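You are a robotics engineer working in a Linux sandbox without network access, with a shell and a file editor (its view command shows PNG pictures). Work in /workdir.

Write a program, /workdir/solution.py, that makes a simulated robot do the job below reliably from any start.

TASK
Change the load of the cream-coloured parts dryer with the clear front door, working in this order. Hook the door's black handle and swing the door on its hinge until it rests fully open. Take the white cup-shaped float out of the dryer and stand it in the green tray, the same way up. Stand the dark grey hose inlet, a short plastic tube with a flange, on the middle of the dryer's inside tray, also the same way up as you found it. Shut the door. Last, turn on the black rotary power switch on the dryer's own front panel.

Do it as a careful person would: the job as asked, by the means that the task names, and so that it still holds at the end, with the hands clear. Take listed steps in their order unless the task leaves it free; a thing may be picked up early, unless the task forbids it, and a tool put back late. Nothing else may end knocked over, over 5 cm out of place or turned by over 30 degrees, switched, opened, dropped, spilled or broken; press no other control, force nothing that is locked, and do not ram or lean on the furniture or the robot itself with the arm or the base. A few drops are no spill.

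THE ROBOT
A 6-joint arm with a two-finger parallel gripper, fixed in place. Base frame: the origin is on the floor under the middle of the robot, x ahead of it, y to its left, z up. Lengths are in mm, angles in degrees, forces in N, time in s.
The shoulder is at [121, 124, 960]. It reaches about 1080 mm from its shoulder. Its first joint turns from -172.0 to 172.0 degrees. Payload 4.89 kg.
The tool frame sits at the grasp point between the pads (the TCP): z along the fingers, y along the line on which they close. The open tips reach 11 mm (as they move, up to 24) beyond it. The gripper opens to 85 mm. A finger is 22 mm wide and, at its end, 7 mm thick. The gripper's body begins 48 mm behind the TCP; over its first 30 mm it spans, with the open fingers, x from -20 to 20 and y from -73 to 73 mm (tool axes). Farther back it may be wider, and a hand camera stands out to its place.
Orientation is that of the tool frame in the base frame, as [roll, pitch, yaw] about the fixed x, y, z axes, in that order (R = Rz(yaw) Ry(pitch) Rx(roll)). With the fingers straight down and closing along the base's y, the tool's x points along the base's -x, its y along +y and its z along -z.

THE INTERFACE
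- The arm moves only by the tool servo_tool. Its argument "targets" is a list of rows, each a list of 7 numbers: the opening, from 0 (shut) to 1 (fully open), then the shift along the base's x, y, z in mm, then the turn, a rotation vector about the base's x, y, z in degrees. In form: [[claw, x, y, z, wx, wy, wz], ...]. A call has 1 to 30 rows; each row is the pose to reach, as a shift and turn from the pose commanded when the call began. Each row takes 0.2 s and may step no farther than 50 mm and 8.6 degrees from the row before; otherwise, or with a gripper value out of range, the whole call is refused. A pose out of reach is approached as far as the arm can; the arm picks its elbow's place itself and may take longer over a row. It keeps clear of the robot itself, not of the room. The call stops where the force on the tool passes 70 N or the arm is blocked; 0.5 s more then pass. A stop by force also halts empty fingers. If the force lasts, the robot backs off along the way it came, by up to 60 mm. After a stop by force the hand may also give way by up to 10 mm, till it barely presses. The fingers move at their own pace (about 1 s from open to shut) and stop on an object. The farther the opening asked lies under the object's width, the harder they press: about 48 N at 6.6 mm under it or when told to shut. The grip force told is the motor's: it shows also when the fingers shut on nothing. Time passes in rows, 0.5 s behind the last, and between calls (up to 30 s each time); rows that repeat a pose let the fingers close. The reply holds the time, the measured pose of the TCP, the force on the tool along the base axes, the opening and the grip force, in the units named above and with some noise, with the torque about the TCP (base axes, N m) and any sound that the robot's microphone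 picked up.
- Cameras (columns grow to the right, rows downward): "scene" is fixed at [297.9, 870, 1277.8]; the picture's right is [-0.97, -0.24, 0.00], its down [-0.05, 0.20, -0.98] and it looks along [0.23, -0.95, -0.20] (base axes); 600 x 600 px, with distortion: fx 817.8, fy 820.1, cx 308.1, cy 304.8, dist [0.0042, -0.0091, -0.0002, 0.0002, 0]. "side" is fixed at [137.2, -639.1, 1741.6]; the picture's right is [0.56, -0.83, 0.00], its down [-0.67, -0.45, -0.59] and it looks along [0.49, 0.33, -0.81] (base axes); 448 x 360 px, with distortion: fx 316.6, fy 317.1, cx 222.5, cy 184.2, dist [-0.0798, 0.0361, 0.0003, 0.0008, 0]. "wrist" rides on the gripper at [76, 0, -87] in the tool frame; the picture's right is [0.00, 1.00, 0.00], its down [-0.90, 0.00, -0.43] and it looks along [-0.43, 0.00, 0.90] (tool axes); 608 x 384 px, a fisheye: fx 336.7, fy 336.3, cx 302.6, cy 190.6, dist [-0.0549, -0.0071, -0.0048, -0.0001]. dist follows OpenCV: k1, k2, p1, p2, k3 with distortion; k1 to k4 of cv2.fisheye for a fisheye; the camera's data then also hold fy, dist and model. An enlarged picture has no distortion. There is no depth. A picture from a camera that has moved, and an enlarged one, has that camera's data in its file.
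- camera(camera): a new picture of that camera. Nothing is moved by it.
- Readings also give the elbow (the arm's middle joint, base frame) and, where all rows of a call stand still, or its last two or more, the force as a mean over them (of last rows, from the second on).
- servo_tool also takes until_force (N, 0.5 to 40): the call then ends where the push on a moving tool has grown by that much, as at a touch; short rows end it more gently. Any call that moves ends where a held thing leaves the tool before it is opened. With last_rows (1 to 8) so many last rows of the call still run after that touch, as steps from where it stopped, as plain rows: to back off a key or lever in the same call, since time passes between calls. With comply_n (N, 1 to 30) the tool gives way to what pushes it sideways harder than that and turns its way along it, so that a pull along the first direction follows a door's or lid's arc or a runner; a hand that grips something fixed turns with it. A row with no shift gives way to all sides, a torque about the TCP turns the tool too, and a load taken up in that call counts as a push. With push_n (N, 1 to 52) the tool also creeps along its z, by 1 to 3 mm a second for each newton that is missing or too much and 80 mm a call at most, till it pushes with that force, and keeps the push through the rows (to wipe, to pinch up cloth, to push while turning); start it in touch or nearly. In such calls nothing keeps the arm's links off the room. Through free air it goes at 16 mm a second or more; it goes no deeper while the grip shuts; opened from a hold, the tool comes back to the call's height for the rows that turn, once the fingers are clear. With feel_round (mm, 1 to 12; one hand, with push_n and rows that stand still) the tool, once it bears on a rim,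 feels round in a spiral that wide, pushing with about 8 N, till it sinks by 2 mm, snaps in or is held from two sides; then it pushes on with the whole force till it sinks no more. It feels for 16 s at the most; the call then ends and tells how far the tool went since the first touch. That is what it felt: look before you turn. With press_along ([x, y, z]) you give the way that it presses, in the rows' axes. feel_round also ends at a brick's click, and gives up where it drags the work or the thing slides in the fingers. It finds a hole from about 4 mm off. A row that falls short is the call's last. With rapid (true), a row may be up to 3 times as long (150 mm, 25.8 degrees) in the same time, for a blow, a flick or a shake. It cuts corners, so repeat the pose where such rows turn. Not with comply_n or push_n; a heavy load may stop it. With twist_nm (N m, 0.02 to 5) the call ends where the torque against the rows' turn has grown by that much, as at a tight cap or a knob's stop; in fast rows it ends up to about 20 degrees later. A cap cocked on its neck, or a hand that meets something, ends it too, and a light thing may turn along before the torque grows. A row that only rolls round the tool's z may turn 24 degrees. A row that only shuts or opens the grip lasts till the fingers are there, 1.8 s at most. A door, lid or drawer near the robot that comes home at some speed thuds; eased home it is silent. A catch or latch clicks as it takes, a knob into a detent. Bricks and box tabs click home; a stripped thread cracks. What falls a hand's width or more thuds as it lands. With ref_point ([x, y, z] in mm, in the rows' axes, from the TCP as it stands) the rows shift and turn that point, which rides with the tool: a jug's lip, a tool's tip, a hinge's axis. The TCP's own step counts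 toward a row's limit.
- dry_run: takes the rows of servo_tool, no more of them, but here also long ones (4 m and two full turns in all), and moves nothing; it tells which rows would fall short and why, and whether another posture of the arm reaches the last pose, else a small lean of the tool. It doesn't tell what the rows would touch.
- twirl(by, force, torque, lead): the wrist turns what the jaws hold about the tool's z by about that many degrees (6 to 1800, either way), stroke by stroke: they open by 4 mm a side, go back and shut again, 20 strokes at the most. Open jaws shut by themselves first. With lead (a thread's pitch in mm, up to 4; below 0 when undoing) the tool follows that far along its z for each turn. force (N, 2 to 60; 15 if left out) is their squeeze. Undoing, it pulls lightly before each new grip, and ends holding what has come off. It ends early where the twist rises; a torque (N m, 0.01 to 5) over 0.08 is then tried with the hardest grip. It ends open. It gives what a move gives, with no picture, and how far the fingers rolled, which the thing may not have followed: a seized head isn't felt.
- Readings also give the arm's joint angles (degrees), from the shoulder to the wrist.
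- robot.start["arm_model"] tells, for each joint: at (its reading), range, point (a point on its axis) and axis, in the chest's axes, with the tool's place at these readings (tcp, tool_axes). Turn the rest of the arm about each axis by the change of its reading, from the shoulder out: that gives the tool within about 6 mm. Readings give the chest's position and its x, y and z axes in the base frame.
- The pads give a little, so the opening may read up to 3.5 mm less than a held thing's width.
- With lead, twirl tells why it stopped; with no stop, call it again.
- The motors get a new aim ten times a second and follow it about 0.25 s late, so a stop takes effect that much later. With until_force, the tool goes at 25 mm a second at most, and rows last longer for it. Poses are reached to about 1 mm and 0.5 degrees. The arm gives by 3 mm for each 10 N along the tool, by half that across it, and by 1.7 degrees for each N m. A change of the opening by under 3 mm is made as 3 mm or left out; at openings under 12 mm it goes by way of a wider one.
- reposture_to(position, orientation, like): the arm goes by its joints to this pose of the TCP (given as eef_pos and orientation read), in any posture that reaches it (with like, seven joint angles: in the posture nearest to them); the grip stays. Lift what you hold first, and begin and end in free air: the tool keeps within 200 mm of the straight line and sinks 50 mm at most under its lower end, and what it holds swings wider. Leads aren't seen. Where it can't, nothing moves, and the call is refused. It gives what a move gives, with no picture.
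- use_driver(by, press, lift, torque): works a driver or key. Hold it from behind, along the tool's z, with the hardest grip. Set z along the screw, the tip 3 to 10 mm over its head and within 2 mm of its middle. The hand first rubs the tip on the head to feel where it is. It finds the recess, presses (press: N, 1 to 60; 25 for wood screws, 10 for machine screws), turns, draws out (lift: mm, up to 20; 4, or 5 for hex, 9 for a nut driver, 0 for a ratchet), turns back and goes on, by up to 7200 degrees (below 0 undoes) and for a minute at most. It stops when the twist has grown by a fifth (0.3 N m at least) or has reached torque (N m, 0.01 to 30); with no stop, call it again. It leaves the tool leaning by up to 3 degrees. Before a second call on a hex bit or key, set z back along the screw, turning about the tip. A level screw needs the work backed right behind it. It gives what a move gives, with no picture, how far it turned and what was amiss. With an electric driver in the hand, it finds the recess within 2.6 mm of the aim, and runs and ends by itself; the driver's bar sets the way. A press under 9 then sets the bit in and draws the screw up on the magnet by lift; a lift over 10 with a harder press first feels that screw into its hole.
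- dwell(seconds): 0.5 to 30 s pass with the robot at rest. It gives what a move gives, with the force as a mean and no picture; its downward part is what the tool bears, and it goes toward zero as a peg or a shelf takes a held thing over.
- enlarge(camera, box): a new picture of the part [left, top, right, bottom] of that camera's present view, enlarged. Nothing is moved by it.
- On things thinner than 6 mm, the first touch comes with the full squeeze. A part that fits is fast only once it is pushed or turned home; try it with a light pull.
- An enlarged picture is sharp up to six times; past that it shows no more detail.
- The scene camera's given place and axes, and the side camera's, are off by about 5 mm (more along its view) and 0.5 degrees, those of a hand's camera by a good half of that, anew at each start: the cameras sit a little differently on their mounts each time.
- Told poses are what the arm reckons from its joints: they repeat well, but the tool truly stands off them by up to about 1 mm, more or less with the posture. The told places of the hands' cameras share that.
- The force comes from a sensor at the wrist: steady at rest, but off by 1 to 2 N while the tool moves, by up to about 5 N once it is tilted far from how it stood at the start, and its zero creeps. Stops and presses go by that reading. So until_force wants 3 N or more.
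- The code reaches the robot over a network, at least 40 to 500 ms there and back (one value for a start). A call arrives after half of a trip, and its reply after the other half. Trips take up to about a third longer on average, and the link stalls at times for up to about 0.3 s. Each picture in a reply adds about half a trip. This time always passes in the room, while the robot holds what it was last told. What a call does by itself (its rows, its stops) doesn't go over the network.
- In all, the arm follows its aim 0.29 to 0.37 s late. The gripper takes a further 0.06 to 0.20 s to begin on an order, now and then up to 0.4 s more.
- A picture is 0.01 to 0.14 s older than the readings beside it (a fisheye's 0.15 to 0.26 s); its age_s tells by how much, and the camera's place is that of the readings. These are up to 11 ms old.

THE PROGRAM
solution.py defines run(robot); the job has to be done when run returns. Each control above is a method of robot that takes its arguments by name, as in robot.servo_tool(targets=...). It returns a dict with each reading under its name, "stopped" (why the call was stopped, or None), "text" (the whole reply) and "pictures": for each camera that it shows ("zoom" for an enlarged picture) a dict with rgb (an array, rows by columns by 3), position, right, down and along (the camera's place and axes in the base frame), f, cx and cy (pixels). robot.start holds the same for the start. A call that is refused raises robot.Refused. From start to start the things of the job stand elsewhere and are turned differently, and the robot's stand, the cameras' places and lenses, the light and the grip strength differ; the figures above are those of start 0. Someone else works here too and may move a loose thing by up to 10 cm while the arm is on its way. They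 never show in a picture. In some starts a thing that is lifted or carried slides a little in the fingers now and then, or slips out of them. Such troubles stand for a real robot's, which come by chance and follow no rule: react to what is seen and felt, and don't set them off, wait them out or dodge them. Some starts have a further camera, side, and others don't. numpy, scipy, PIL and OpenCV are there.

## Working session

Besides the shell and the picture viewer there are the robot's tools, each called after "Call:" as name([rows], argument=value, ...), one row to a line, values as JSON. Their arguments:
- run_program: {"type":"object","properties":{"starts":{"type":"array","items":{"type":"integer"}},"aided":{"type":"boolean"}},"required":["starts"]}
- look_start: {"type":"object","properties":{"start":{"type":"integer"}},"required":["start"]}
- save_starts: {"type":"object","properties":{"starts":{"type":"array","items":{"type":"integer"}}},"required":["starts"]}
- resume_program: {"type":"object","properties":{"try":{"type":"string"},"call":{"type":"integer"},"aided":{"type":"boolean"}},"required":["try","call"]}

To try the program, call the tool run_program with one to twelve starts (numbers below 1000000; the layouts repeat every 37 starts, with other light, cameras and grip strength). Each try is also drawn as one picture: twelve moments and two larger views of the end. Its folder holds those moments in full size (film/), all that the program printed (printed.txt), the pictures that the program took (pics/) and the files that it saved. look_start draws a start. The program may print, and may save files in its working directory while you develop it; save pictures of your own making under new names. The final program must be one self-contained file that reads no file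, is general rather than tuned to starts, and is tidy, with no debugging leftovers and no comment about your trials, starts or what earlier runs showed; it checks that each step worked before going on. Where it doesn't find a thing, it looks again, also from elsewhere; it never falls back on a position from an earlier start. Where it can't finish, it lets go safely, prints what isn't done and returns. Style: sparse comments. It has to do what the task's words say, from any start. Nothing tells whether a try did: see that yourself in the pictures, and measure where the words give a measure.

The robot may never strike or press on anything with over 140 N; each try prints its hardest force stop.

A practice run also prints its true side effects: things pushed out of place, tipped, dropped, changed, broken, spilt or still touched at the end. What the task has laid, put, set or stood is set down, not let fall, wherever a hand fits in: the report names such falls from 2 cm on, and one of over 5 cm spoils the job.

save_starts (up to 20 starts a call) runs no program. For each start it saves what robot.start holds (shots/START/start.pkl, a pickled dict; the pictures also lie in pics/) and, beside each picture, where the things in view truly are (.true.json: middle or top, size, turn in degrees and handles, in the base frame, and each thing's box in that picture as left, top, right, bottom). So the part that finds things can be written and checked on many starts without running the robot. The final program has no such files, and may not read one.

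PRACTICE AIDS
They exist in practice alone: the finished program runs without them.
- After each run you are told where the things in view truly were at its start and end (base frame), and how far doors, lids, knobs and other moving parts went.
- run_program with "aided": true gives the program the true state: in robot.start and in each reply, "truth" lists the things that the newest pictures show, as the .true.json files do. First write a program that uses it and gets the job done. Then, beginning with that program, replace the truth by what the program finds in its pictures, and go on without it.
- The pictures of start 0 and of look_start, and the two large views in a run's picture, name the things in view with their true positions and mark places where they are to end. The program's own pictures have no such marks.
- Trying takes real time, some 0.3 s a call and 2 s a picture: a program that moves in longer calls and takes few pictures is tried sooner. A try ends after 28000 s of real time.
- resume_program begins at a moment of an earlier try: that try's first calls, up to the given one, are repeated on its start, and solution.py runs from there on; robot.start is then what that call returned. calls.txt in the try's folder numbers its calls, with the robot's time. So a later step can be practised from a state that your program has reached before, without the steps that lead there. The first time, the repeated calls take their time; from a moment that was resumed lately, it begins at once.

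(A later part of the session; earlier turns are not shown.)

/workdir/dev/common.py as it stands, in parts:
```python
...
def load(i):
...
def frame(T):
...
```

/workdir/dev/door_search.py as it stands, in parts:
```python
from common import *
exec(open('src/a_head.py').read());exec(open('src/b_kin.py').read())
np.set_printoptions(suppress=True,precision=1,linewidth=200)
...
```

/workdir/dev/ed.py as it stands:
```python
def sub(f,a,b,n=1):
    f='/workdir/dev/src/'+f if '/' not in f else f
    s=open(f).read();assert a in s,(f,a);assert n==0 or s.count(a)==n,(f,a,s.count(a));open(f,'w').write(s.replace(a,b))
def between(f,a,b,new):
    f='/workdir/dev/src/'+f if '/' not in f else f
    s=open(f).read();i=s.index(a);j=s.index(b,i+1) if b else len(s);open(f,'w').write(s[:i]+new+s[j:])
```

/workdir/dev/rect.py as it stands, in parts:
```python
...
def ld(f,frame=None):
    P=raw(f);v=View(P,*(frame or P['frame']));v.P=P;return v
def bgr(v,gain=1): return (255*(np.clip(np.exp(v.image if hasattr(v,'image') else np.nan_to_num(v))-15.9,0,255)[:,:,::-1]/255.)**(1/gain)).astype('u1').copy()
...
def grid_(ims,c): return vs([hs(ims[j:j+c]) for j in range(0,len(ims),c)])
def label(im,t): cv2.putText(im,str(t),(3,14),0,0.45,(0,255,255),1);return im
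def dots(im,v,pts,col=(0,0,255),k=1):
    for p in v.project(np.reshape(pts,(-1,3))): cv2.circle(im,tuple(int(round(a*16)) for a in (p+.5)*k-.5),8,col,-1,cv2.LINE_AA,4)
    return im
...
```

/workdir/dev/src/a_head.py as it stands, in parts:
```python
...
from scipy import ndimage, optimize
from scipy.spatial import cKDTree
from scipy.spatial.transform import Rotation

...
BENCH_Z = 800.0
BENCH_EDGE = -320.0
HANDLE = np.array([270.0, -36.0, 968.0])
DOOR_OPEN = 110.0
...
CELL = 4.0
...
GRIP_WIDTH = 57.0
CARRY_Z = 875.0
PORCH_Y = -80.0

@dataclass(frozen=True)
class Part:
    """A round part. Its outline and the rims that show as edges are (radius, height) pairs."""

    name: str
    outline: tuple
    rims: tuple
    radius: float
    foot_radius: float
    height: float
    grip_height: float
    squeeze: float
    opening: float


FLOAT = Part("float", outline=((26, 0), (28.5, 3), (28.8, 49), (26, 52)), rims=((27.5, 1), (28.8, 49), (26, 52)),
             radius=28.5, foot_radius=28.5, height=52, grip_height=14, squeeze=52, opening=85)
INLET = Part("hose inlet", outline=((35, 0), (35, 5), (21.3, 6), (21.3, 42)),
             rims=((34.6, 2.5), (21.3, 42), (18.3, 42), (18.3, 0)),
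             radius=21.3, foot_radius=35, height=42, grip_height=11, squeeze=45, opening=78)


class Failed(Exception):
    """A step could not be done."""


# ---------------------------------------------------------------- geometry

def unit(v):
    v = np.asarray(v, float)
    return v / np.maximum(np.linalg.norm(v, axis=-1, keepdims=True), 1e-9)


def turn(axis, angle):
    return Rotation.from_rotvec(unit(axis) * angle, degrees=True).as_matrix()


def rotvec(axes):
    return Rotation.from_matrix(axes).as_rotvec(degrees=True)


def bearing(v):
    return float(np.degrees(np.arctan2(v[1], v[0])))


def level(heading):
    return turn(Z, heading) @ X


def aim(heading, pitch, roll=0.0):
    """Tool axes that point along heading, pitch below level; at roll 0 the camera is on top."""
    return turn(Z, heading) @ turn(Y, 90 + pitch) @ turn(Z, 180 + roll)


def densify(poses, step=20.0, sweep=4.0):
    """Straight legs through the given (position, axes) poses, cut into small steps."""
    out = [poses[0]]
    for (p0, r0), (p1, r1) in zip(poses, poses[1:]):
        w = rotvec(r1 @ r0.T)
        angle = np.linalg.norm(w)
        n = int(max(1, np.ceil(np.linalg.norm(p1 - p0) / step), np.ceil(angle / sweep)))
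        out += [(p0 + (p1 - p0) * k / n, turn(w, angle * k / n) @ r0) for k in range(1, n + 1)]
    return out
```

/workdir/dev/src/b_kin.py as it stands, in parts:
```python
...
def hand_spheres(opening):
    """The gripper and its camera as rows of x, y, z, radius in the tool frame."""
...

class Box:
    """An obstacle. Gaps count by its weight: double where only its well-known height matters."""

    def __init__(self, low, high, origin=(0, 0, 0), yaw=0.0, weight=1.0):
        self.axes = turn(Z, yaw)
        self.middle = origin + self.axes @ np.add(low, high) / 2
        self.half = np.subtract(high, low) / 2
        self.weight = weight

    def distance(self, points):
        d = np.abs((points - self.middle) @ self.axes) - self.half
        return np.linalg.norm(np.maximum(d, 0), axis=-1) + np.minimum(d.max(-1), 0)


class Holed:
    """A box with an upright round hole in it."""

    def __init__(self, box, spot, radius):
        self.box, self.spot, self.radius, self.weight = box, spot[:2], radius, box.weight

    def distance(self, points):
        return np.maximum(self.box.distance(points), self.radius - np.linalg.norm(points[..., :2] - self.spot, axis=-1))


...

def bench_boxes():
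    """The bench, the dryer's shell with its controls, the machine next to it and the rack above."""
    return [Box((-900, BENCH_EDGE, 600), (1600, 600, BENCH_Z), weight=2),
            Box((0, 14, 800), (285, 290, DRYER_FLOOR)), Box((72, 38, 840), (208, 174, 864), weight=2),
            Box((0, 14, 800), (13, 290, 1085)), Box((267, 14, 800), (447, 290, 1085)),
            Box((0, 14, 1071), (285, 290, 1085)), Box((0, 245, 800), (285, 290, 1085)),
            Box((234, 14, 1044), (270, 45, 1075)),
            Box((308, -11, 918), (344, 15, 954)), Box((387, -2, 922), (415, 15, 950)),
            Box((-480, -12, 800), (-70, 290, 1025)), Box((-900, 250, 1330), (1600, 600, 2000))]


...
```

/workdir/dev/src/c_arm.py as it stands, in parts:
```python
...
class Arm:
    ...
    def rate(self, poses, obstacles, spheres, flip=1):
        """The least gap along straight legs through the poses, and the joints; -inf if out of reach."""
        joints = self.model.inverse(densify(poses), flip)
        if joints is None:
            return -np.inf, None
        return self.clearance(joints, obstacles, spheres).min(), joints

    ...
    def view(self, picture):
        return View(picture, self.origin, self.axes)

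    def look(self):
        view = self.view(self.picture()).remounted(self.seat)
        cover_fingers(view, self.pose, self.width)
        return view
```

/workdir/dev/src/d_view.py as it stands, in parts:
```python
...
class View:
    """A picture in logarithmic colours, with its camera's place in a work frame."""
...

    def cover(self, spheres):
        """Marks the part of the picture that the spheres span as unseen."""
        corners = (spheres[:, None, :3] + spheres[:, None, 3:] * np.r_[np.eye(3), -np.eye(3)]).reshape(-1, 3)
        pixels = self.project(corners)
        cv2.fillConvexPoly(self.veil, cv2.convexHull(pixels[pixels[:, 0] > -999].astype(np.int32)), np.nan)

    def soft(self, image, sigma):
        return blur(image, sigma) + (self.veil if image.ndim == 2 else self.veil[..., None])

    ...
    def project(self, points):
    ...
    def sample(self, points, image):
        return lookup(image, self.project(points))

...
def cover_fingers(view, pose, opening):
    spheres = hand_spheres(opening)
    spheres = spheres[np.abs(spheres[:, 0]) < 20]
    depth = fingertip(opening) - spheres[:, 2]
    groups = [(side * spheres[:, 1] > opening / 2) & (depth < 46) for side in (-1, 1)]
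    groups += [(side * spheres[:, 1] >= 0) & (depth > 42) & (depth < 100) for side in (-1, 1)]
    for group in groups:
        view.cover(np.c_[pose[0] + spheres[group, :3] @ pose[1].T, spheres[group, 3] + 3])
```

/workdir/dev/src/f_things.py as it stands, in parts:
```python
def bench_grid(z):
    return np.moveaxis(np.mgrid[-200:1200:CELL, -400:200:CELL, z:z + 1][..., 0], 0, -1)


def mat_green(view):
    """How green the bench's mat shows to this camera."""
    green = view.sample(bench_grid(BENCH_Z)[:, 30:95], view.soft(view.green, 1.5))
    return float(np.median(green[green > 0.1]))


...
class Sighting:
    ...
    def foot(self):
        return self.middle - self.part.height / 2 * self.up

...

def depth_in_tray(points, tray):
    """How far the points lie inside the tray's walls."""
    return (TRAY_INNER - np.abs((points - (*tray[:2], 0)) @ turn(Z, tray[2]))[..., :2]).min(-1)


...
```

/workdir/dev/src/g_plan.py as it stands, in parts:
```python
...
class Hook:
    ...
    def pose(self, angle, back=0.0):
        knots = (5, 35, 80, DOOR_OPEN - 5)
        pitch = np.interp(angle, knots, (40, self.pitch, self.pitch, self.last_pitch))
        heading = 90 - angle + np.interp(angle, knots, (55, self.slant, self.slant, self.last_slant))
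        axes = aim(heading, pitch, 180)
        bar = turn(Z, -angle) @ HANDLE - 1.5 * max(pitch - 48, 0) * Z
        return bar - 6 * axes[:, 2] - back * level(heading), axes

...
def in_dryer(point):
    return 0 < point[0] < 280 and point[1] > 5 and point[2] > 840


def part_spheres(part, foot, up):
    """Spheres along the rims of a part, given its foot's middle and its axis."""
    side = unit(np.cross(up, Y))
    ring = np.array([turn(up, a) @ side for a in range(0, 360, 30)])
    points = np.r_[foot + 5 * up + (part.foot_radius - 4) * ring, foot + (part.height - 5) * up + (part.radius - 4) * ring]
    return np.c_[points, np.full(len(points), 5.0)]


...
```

View /workdir/dev/v.jpg

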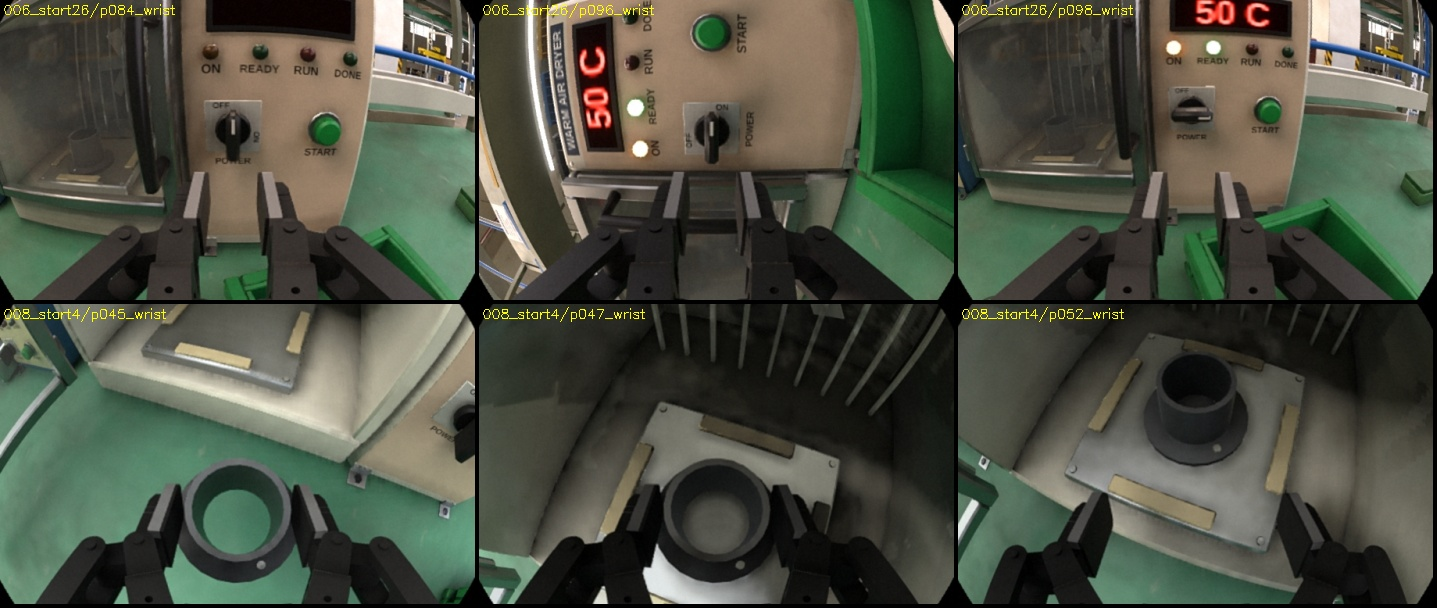

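```bash
cd /workdir/dev; cp -r src src_v1; cat > t.py <<'E'
from ed import *
sub('a_head.py','from scipy.spatial import cKDTree\n','')
sub('a_head.py','CARRY_Z = 875.0','PAD_DEPTH = 8.6\nCARRY_Z = 911.0')
sub('a_head.py','BENCH_EDGE = -320.0\n','BENCH_EDGE, MAT_EDGE = -320.0, -300.0\nCLUTTER_TOP = 829.0\n')
between('a_head.py','@dataclass(frozen=True)\nclass Part','class Failed','''@dataclass(frozen=True)
class Part:
    """A round part. Its outline and the rims that show as edges are (radius, height) pairs."""

    name: str
    outline: tuple
    rims: tuple
    radius: float
    foot_radius: float
    height: float
    lying_tilt: float
    grip_height: float
    squeeze: float
    opening: float

    @property
    def release(self):
        return 2 * self.foot_radius + 14

    def rise(self, tilt):
        """How high its middle lies above what it rests on."""
        radii, heights = np.transpose(self.outline)
        tilt = np.radians(tilt)[..., None]
        return (radii * np.abs(np.sin(tilt)) - (heights - self.height / 2) * np.cos(tilt)).max(-1)


FLOAT = Part("float", outline=((26, 0), (28.5, 3), (28.8, 49), (26, 52)), rims=((27.5, 1), (28.8, 49), (26, 52)),
             radius=28.5, foot_radius=28.5, height=52, lying_tilt=90, grip_height=29, squeeze=52, opening=85)
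INLET = Part("hose inlet", outline=((35, 0), (35, 5), (21.3, 6), (21.3, 42)),
             rims=((34.6, 2.5), (21.3, 42), (18.3, 42), (18.3, 0)),
             radius=21.3, foot_radius=35, height=42, lying_tilt=108, grip_height=26, squeeze=45, opening=78)


''')
sub('a_head.py','def densify','''def stance(yaw, tilt):
    """The axes of a part whose own z leans by tilt towards yaw."""
    return turn(Z, yaw) @ turn(Y, tilt)


def densify''')
between('b_kin.py','class Holed','def bench_boxes','''class Clutter:
    """Low things on the bench, taken to stand wherever its green has not been seen."""

    weight = 2.0

    def __init__(self):
        self.cells = bench_grid(BENCH_Z)
        self.free = self.cells[..., 1] < MAT_EDGE + 8
        self.room = ndimage.distance_transform_edt(self.free, CELL)

    def update(self, view, mat, known=None):
        """Takes in a view from above; what the known spheres hide counts as free."""
        green = view.sample(self.cells, view.soft(view.green, 1.0))
        if known is not None:
            green[view.sample(self.cells, view.shadow(known)) > 0] = mat
        taken = ndimage.binary_opening(green < 0.45 * mat, np.ones((3, 3))) & (self.cells[..., 1] > MAT_EDGE + 8)
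        self.free = np.where(np.isfinite(green), ~taken, self.free)
        self.room = ndimage.distance_transform_edt(self.free, CELL)

    def distance(self, points):
        index = np.moveaxis((points - self.cells[0, 0])[..., :2] / CELL, -1, 0)
        aside = ndimage.map_coordinates(self.room, index, order=1, mode="nearest") / self.weight
        above = points[..., 2] - CLUTTER_TOP
        return np.where(aside > 0, np.hypot(aside, np.maximum(above, 0)), above)


UNKNOWN = Box((-3000, -3000, 0), (3000, 3000, 1090))


def bench_grid(z):
    return np.moveaxis(np.mgrid[-300:1300:CELL, -400:240:CELL, z:z + 1][..., 0], 0, -1)


''')
sub('b_kin.py',''' mode="nearest") / self.weight''',''' mode="nearest")''')
sub('b_kin.py','''Box((-900, 250, 1330), (1600, 600, 2000))]''','''Box((-900, 250, 1330), (1600, 600, 2000)),
            Box((900, -60, 800), (1600, 600, 1000)), Box((450, 90, 800), (900, 600, 1000))]''')
between('f_things.py','def bench_grid','def mat_green','')
between('d_view.py','    def cover(','    def soft','''    def shadow(self, spheres):
        """A mask of the part of the picture that the spheres span."""
        corners = (spheres[:, None, :3] + spheres[:, None, 3:] * np.r_[np.eye(3), -np.eye(3)]).reshape(-1, 3)
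        pixels, mask = self.project(corners), np.zeros_like(self.grey)
        pixels = pixels[pixels[:, 0] > -999].astype(np.int32)
        return cv2.fillConvexPoly(mask, cv2.convexHull(pixels), 1) if len(pixels) else mask

''')
sub('d_view.py','''        view.cover(np.c_[pose[0] + spheres[group, :3] @ pose[1].T, spheres[group, 3] + 3])''','''        view.veil[view.shadow(np.c_[pose[0] + spheres[group, :3] @ pose[1].T, spheres[group, 3] + 3]) > 0] = np.nan''')
E
python t.py; cat > t.py <<'E'
from rect import *
ims=[]
for R in ('015_start1','015_start14','015_start31','015_start18'):
    f=sorted(glob.glob(f'/workdir/runs/{R}/p*wrist.pkl'))[-2];v=ld(f);im=bgr(v)
    ims.append(label(im,f[14:]))
from common import *
for i in (7,31):
    s,T=load(i);o,F,ang=frame(T)
    for k in s['pictures']:
        if k!='wrist':
            v=View(s['pictures'][k],o,F);im=bgr(v)
            dots(im,v,[(u,w,800) for u in range(500,1301,100) for w in (-100,0,100,200)]);ims.append(cv2.resize(im,None,fx=600/im.shape[1],fy=600/im.shape[1]))
cv2.imwrite('v.jpg',grid_(ims[:2]+ims[4:],3))
E
python t.py
```

```text
(no output)
```

View /workdir/dev/v.jpg

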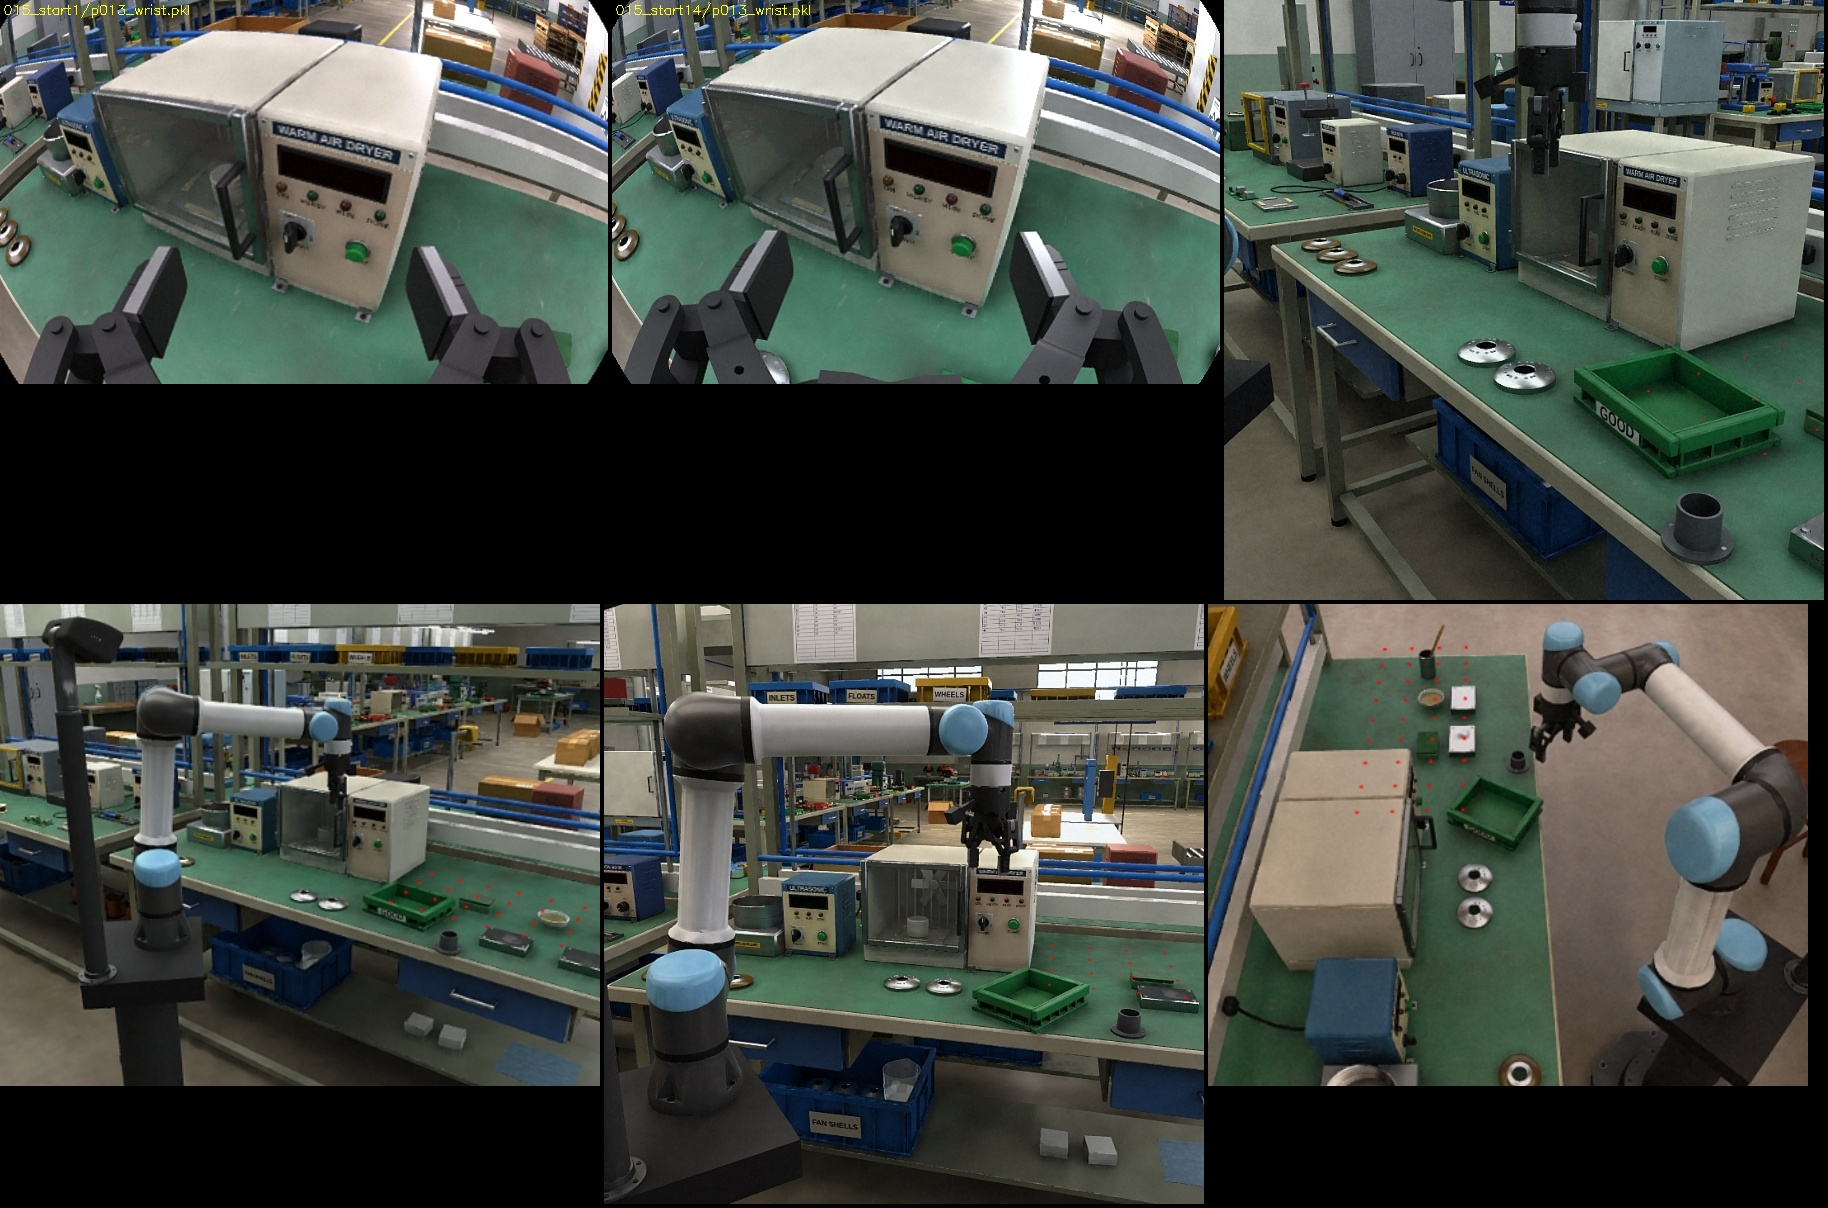

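```bash
cd /workdir/dev; cat > t.py <<'E'
from ed import *
sub('b_kin.py','''Box((900, -60, 800), (1600, 600, 1000)), Box((450, 90, 800), (900, 600, 1000))]''','''Box((-900, 370, 800), (1600, 600, 2000)), Box((1120, -60, 800), (1600, 600, 1020)),
            Box((690, -20, 800), (1120, 55, 832))]''')
sub('b_kin.py','''the machine next to it and the rack above."""''','''the machine next to it, the rack and the washing kit."""''')
sub('b_kin.py',''' mode="nearest")''',''' mode="nearest") - CELL''')
between('f_things.py','@dataclass\nclass Sighting','def depth_in_tray','''@dataclass
class Sighting:
    part: Part
    middle: np.ndarray
    up: np.ndarray
    fit: float = 1.0

    @property
    def tilt(self):
        return float(np.degrees(np.arccos(np.clip(self.up[2], -1, 1))))

    @property
    def stance(self):
        return stance(bearing(self.up), self.tilt)

    @property
    def upright(self):
        return self.tilt < 40

    @property
    def lying(self):
        return 40 <= self.tilt < 145

    @property
    def spheres(self):
        return part_spheres(self.part, self.middle, self.stance)

    @property
    def box(self):
        return Box(self.spheres[:, :3].min(0) - 3, self.spheres[:, :3].max(0) + (3, 3, 5))


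''')
sub('b_kin.py','class Box:','''def part_spheres(part, middle, axes):
    """Spheres along the two rims of a part."""
    ring, half = np.array([level(a) for a in range(0, 360, 30)]), (part.height / 2 - 5) * Z
    points = np.r_[(part.foot_radius - 4) * ring - half, (part.radius - 4) * ring + half]
    return np.c_[middle + points @ axes.T, np.full(len(points), 5.0)]


class Box:''')
between('g_plan.py','def part_spheres',None,'''@dataclass(frozen=True)
class Grip:
    """How the hand holds a part: its aim in the part's axes, so that slope points it at the foot."""

    part: Part
    slope: float
    roll: float = 0.0
    spin: float = 0.0

    @property
    def squeeze(self):
        return self.part.height - 8 if self.roll % 180 else self.part.squeeze

    def pose(self, middle, axes):
        tool = axes @ aim(self.spin, self.slope, self.roll)
        along = np.sign(self.slope) * (self.part.grip_height - self.part.height / 2)
        return middle + along * axes[:, 2] - PAD_DEPTH * tool[:, 2], tool

    def spheres(self):
        """The hand and the part in it, in the tool frame."""
        tcp, tool = self.pose(0 * Z, np.eye(3))
        return np.r_[hand_spheres(GRIP_WIDTH), part_spheres(self.part, -tcp @ tool, tool.T)]


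@dataclass
class Stop:
    """A pose of the hand at which a part is taken or set down."""

    worth: float
    pose: tuple
    joints: np.ndarray
    middle: np.ndarray
    axes: np.ndarray


@dataclass
class Move:
    worth: float
    grip: Grip
    source: Stop
    goal: Stop
    way: list


def way_in(tcp, axes):
    """The way of the open hand to a grip. The last pose but one is where it takes its last look."""
    ahead = unit(axes[:, 2] * (1, 1, 0))
    if in_dryer(tcp):
        depth = max((tcp[1] + 40) / max(ahead[1], 0.5), 80)
        return [(tcp - depth * ahead + 6 * Z, axes), (tcp - 70 * ahead + 6 * Z, axes), (tcp, axes)]
    return [(tcp - 60 * axes[:, 2] + 35 * Z, axes), (tcp, axes)]


def way_out(tcp, axes):
    """The way of a held part from its place to the height and the lane in which it is carried."""
    ahead = unit(axes[:, 2] * (1, 1, 0))
    lifted = np.r_[tcp[:2], max(CARRY_Z, tcp[2])]
    poses = [(tcp, axes), (lifted, axes)]
    if tcp[1] > PORCH_Y:
        back = ahead / max(ahead[1], 0.5) if in_dryer(tcp) else Y
        poses.append((lifted - (tcp[1] - PORCH_Y) * back, axes))
    return poses


def comfort(joints):
    """A small penalty for postures near the ends of the elbow's and the last joint's ranges."""
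    return -(0.4 * max(np.abs(joints[:, 5]).max() - 170, 0) + 0.2 * max(joints[:, 2].max() - 145, 0)
             + 0.1 * max(35 - joints[:, 2].min(), 0) + 0.01 * np.abs(joints[:, 4] - 90).max()
             + 0.02 * max(120 - joints[:, 3].min(), 0))


def plan_stops(arm, grip, middles, stances, opening, obstacles):
    """The clear poses of the hand on a part in any of the stances, best first. The first middle is preferred."""
    found, spheres = [], hand_spheres(opening)
    for axes in stances:
        for middle in middles:
            pose = grip.pose(middle, axes)
            fingers = pose[1][:, 2]
            if fingers[2] > -0.4 or abs(pose[1][2, 1]) > 0.45 or in_dryer(pose[0]) and abs(bearing(fingers) - 90) > 41:
                break
            gap, joints = arm.rate(way_in(*pose) + way_out(*pose)[1:], obstacles, spheres)
            if gap > 2:
                worth = min(gap, 15) + 0.05 * min(gap, 40) - 0.15 * np.linalg.norm(middle - middles[0])
                found.append(Stop(worth + comfort(joints), pose, joints[-1], middle, axes))
            if gap > 12:
                break
    return sorted(found, key=lambda stop: -stop.worth)


def plan_carry(arm, grip, start, roll, goals, obstacles):
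    """The best of the goals to which a part can be carried from a pose, as (worth, goal, poses on the way).

    roll is the last joint's angle at the start. The way keeps to the lane along the dryer's front if it can.
    """
    spheres = grip.spheres()
    for goal in [goal for goal in goals if abs(goal.joints[5] - roll) < 150][:10]:
        end = way_out(*goal.pose)[-1]
        w = rotvec(end[1] @ start[1].T)
        outer, inner = sorted([start[0], end[0]], key=lambda p: p[1])
        corner = np.array([outer[0] + np.clip(inner[0] - outer[0], -40, 40), inner[1], CARRY_Z])
        for lift, via in itertools.product((0, 30), ([(corner, turn(w, np.linalg.norm(w) / 2) @ start[1])], [])):
            way = [(p + lift * Z, r) for p, r in [start, *via, end]]
            gap, joints = arm.rate(way, obstacles, spheres)
            if gap > (6 if lift else 22):
                return goal.worth + comfort(joints) - 0.05 * lift, goal, way + [end] if lift else way[1:]
    return -np.inf, None, None


def plan_move(arm, seen, grips, middles, stances, obstacles, tried=()):
    """The best way to bring a part to one of the middles in one of the stances, or None."""
    spins = [0] if seen.lying else range(0, 360, 5 if in_dryer(seen.middle) else 10)
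    spun, part, best = [seen.stance @ turn(Z, spin) for spin in spins], seen.part, None
    for grip in grips:
        sources = [source for source in plan_stops(arm, grip, [seen.middle], spun, part.opening, obstacles)
                   if all(np.linalg.norm(rotvec(source.pose[1] @ axes.T)) > 12 for axes in tried)]
        rolled = [axes @ turn(Z, 0) for axes in stances]
        goals = plan_stops(arm, grip, middles, rolled, part.release, obstacles) if sources else []
        for source in sources[:8]:
            further, goal, way = plan_carry(arm, grip, way_out(*source.pose)[-1], source.joints[5], goals, obstacles)
            worth = min(source.worth, further) + 0.2 * (source.worth + further)
            if goal and (best is None or worth > best.worth):
                best = Move(worth, grip, source, goal, way)
        if best and best.worth > 19:
            break
    return best


def stances_at(tilt, step=10):
    return [stance(yaw, tilt) for yaw in range(0, 360, step)]


def plan_delivery(arm, seen, spots, obstacles, tried=()):
    """A move that stands a part upright on one of the spots."""
    part = seen.part
    if not seen.upright:
        grips = [Grip(part, slope, roll) for slope in (45, 55, 35, 50, 60, 65) for roll in (0, 180)]
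    elif in_dryer(seen.middle) or in_dryer(spots[0]):
        grips = [Grip(part, slope) for slope in (42, 38, 46, 34, 50, 30)]
    else:
        grips = [Grip(part, slope) for slope in (60, 45, 75, 88)]
    stances = stances_at(0, 5 if in_dryer(spots[0]) else 10)
    return plan_move(arm, seen, grips, spots + part.height / 2 * Z, stances, obstacles, tried)


def plan_staging(arm, seen, spots, obstacles, tried=()):
    """A move to a free spot that brings a part nearer to standing upright there."""
    part, tilt = seen.part, seen.part.lying_tilt
    move = plan_delivery(arm, seen, spots, obstacles, tried) if seen.upright or seen.lying else None
    if seen.upright or move and move.worth > 7:
        return move
    if seen.lying:
        grips = [Grip(part, slope, roll) for slope in (0, -20, 20, -45, 45, -65) for roll in (0, 180)]
        grips += [Grip(part, 0, roll, spin) for spin in (0, -50, 50) for roll in (90, 270)]
    else:
        grips = [Grip(part, slope, roll) for slope in (-45, -55, -35, -65) for roll in (0, 180)]
    for spot in spots:
        middle = spot + part.rise(tilt) * Z
        sequels = [(plan_delivery(arm, Sighting(part, middle, axes[:, 2]), spot[None], obstacles), axes)
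                   for axes in stances_at(tilt, 30)]
        stances = [axes for sequel, axes in sequels if sequel and sequel.worth > 12]
        laid = plan_move(arm, seen, grips, [middle], stances, obstacles, tried)
        if laid:
            return laid
    if seen.lying:
        return move
    grips.insert(0, Grip(part, -85))
    return plan_move(arm, seen, grips, spots + part.rise(180) * Z, stances_at(180), obstacles, tried)


''')
sub('g_plan.py','''        rolled = [axes @ turn(Z, 0) for axes in stances]
        goals = plan_stops(arm, grip, middles, rolled,''','''        goals = plan_stops(arm, grip, middles, stances,''')
E
python t.py; cat common.py; python - <<'E'
import sys;sys.path.insert(0,'/workdir/dev')
from common import *
from collections import Counter
c=Counter()
for i in range(37):
    s,T=load(i);c.update(T.keys())
print(c)
E
```

```text
import pickle,json,numpy as np,glob,os
def load(i):
    s=pickle.load(open(f'/workdir/shots/{i}/start.pkl','rb'))
    T={}
    for f in sorted(glob.glob(f'/workdir/shots/{i}/pics/*.true.json')):
        for t in json.load(open(f))['things']:
            k=t['name']+('_top' if 'top' in t else '')
            if 'shell' in k: k+=str(t['centre'])
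            T[k]=t
    return s,T
def frame(T):
    d=T['parts dryer door']
    p=np.array(d['pivot']);h=np.array(d['handles'][0])
    if 'parts dryer power switch' in T:
        a=np.array(T['parts dryer power switch']['axis']);ang=np.degrees(np.arctan2(a[1],a[0]))
    else:
        ang=np.degrees(np.arctan2(*(h-p)[1::-1]))+97.6
    ang=np.radians(round(ang/5)*5)
    v=np.array([np.cos(ang),np.sin(ang),0]);u=np.array([v[1],-v[0],0])
    return np.array([p[0],p[1],0]),np.stack([u,v,[0,0,1]],1),np.degrees(ang)
Counter({'parts dryer door': 37, 'unwelded float': 37, 'washing bench good tray_top': 37, 'hose inlet': 37, 'parts dryer power switch': 37, 'parts dryer tray_top': 30, 'washing bench good tray': 24, 'parts dryer start button': 17, 'dirty mould backing plate': 14, 'clean mould backing plate': 4, 'sponge': 4, 'ultrasonic bath start button': 2, 'wet washed fan shell[681.0, -153.0, 809.0]': 1, 'wet washed fan shell[607.0, -227.0, 809.0]': 1, 'oily fan shell[873.0, 109.0, 809.0]': 1, 'wet washed fan shell[626.0, -67.0, 809.0]': 1, 'wet washed fan shell[552.0, -141.0, 809.0]': 1, 'wet washed fan shell[527.0, -261.0, 809.0]': 1, 'wet washed fan shell[601.0, -187.0, 809.0]': 1, 'wet washed fan shell[553.0, 140.0, 809.0]': 1, 'wet washed fan shell[479.0, 214.0, 809.0]': 1, 'wet washed fan shell[540.0, 284.0, 809.0]': 1, 'wet washed fan shell[540.0, 388.0, 809.0]': 1, 'wet washed fan shell[240.0, -453.0, 809.0]': 1, 'wet washed fan shell[528.0, -165.0, 809.0]': 1, 'wet washed fan shell[454.0, -239.0, 809.0]': 1, 'wet washed fan shell[549.0, -215.0, 809.0]': 1, 'wet washed fan shell[623.0, -141.0, 809.0]': 1, 'wet washed fan shell[574.0, -190.0, 809.0]': 1, 'wet washed fan shell[648.0, -115.0, 809.0]': 1, 'wet washed fan shell[503.0, -261.0, 809.0]': 1, 'wet washed fan shell[576.0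, -187.0, 809.0]': 1, 'wet washed fan shell[689.0, -146.0, 809.0]': 1, 'wet washed fan shell[763.0, -71.0, 809.0]': 1, 'wet washed fan shell[540.0, 350.0, 809.0]': 1, 'wet washed fan shell[540.0, 455.0, 809.0]': 1, 'wet washed fan shell[422.0, -342.0, 809.0]': 1, 'wet washed fan shell[649.0, -164.0, 809.0]': 1, 'wet washed fan shell[575.0, -238.0, 809.0]': 1, 'wet washed fan shell[549.0, -285.0, 809.0]': 1, 'wet washed fan shell[490.0, 69.0, 809.0]': 1, 'wet washed fan shell[540.0, 296.0, 809.0]': 1, 'wet washed fan shell[596.0, -97.0, 809.0]': 1, 'wet washed fan shell[670.0, -23.0, 809.0]': 1, 'wet washed fan shell[670.0, 158.0, 809.0]': 1, 'wet washed fan shell[595.0, 232.0, 809.0]': 1, 'ultrasonic bath power switch': 1, 'oily fan shell[490.0, 344.0, 809.0]': 1, 'oily fan shell[490.0, 449.0, 809.0]': 1, 'washing bench left drawer': 1, 'wet washed fan shell[664.0, -320.0, 809.0]': 1, 'wet washed fan shell[361.0, -332.0, 809.0]': 1, 'wet washed fan shell[436.0, -257.0, 809.0]': 1, 'wet washed fan shell[622.0, -71.0, 809.0]': 1, 'wet washed fan shell[548.0, -145.0, 809.0]': 1})
```

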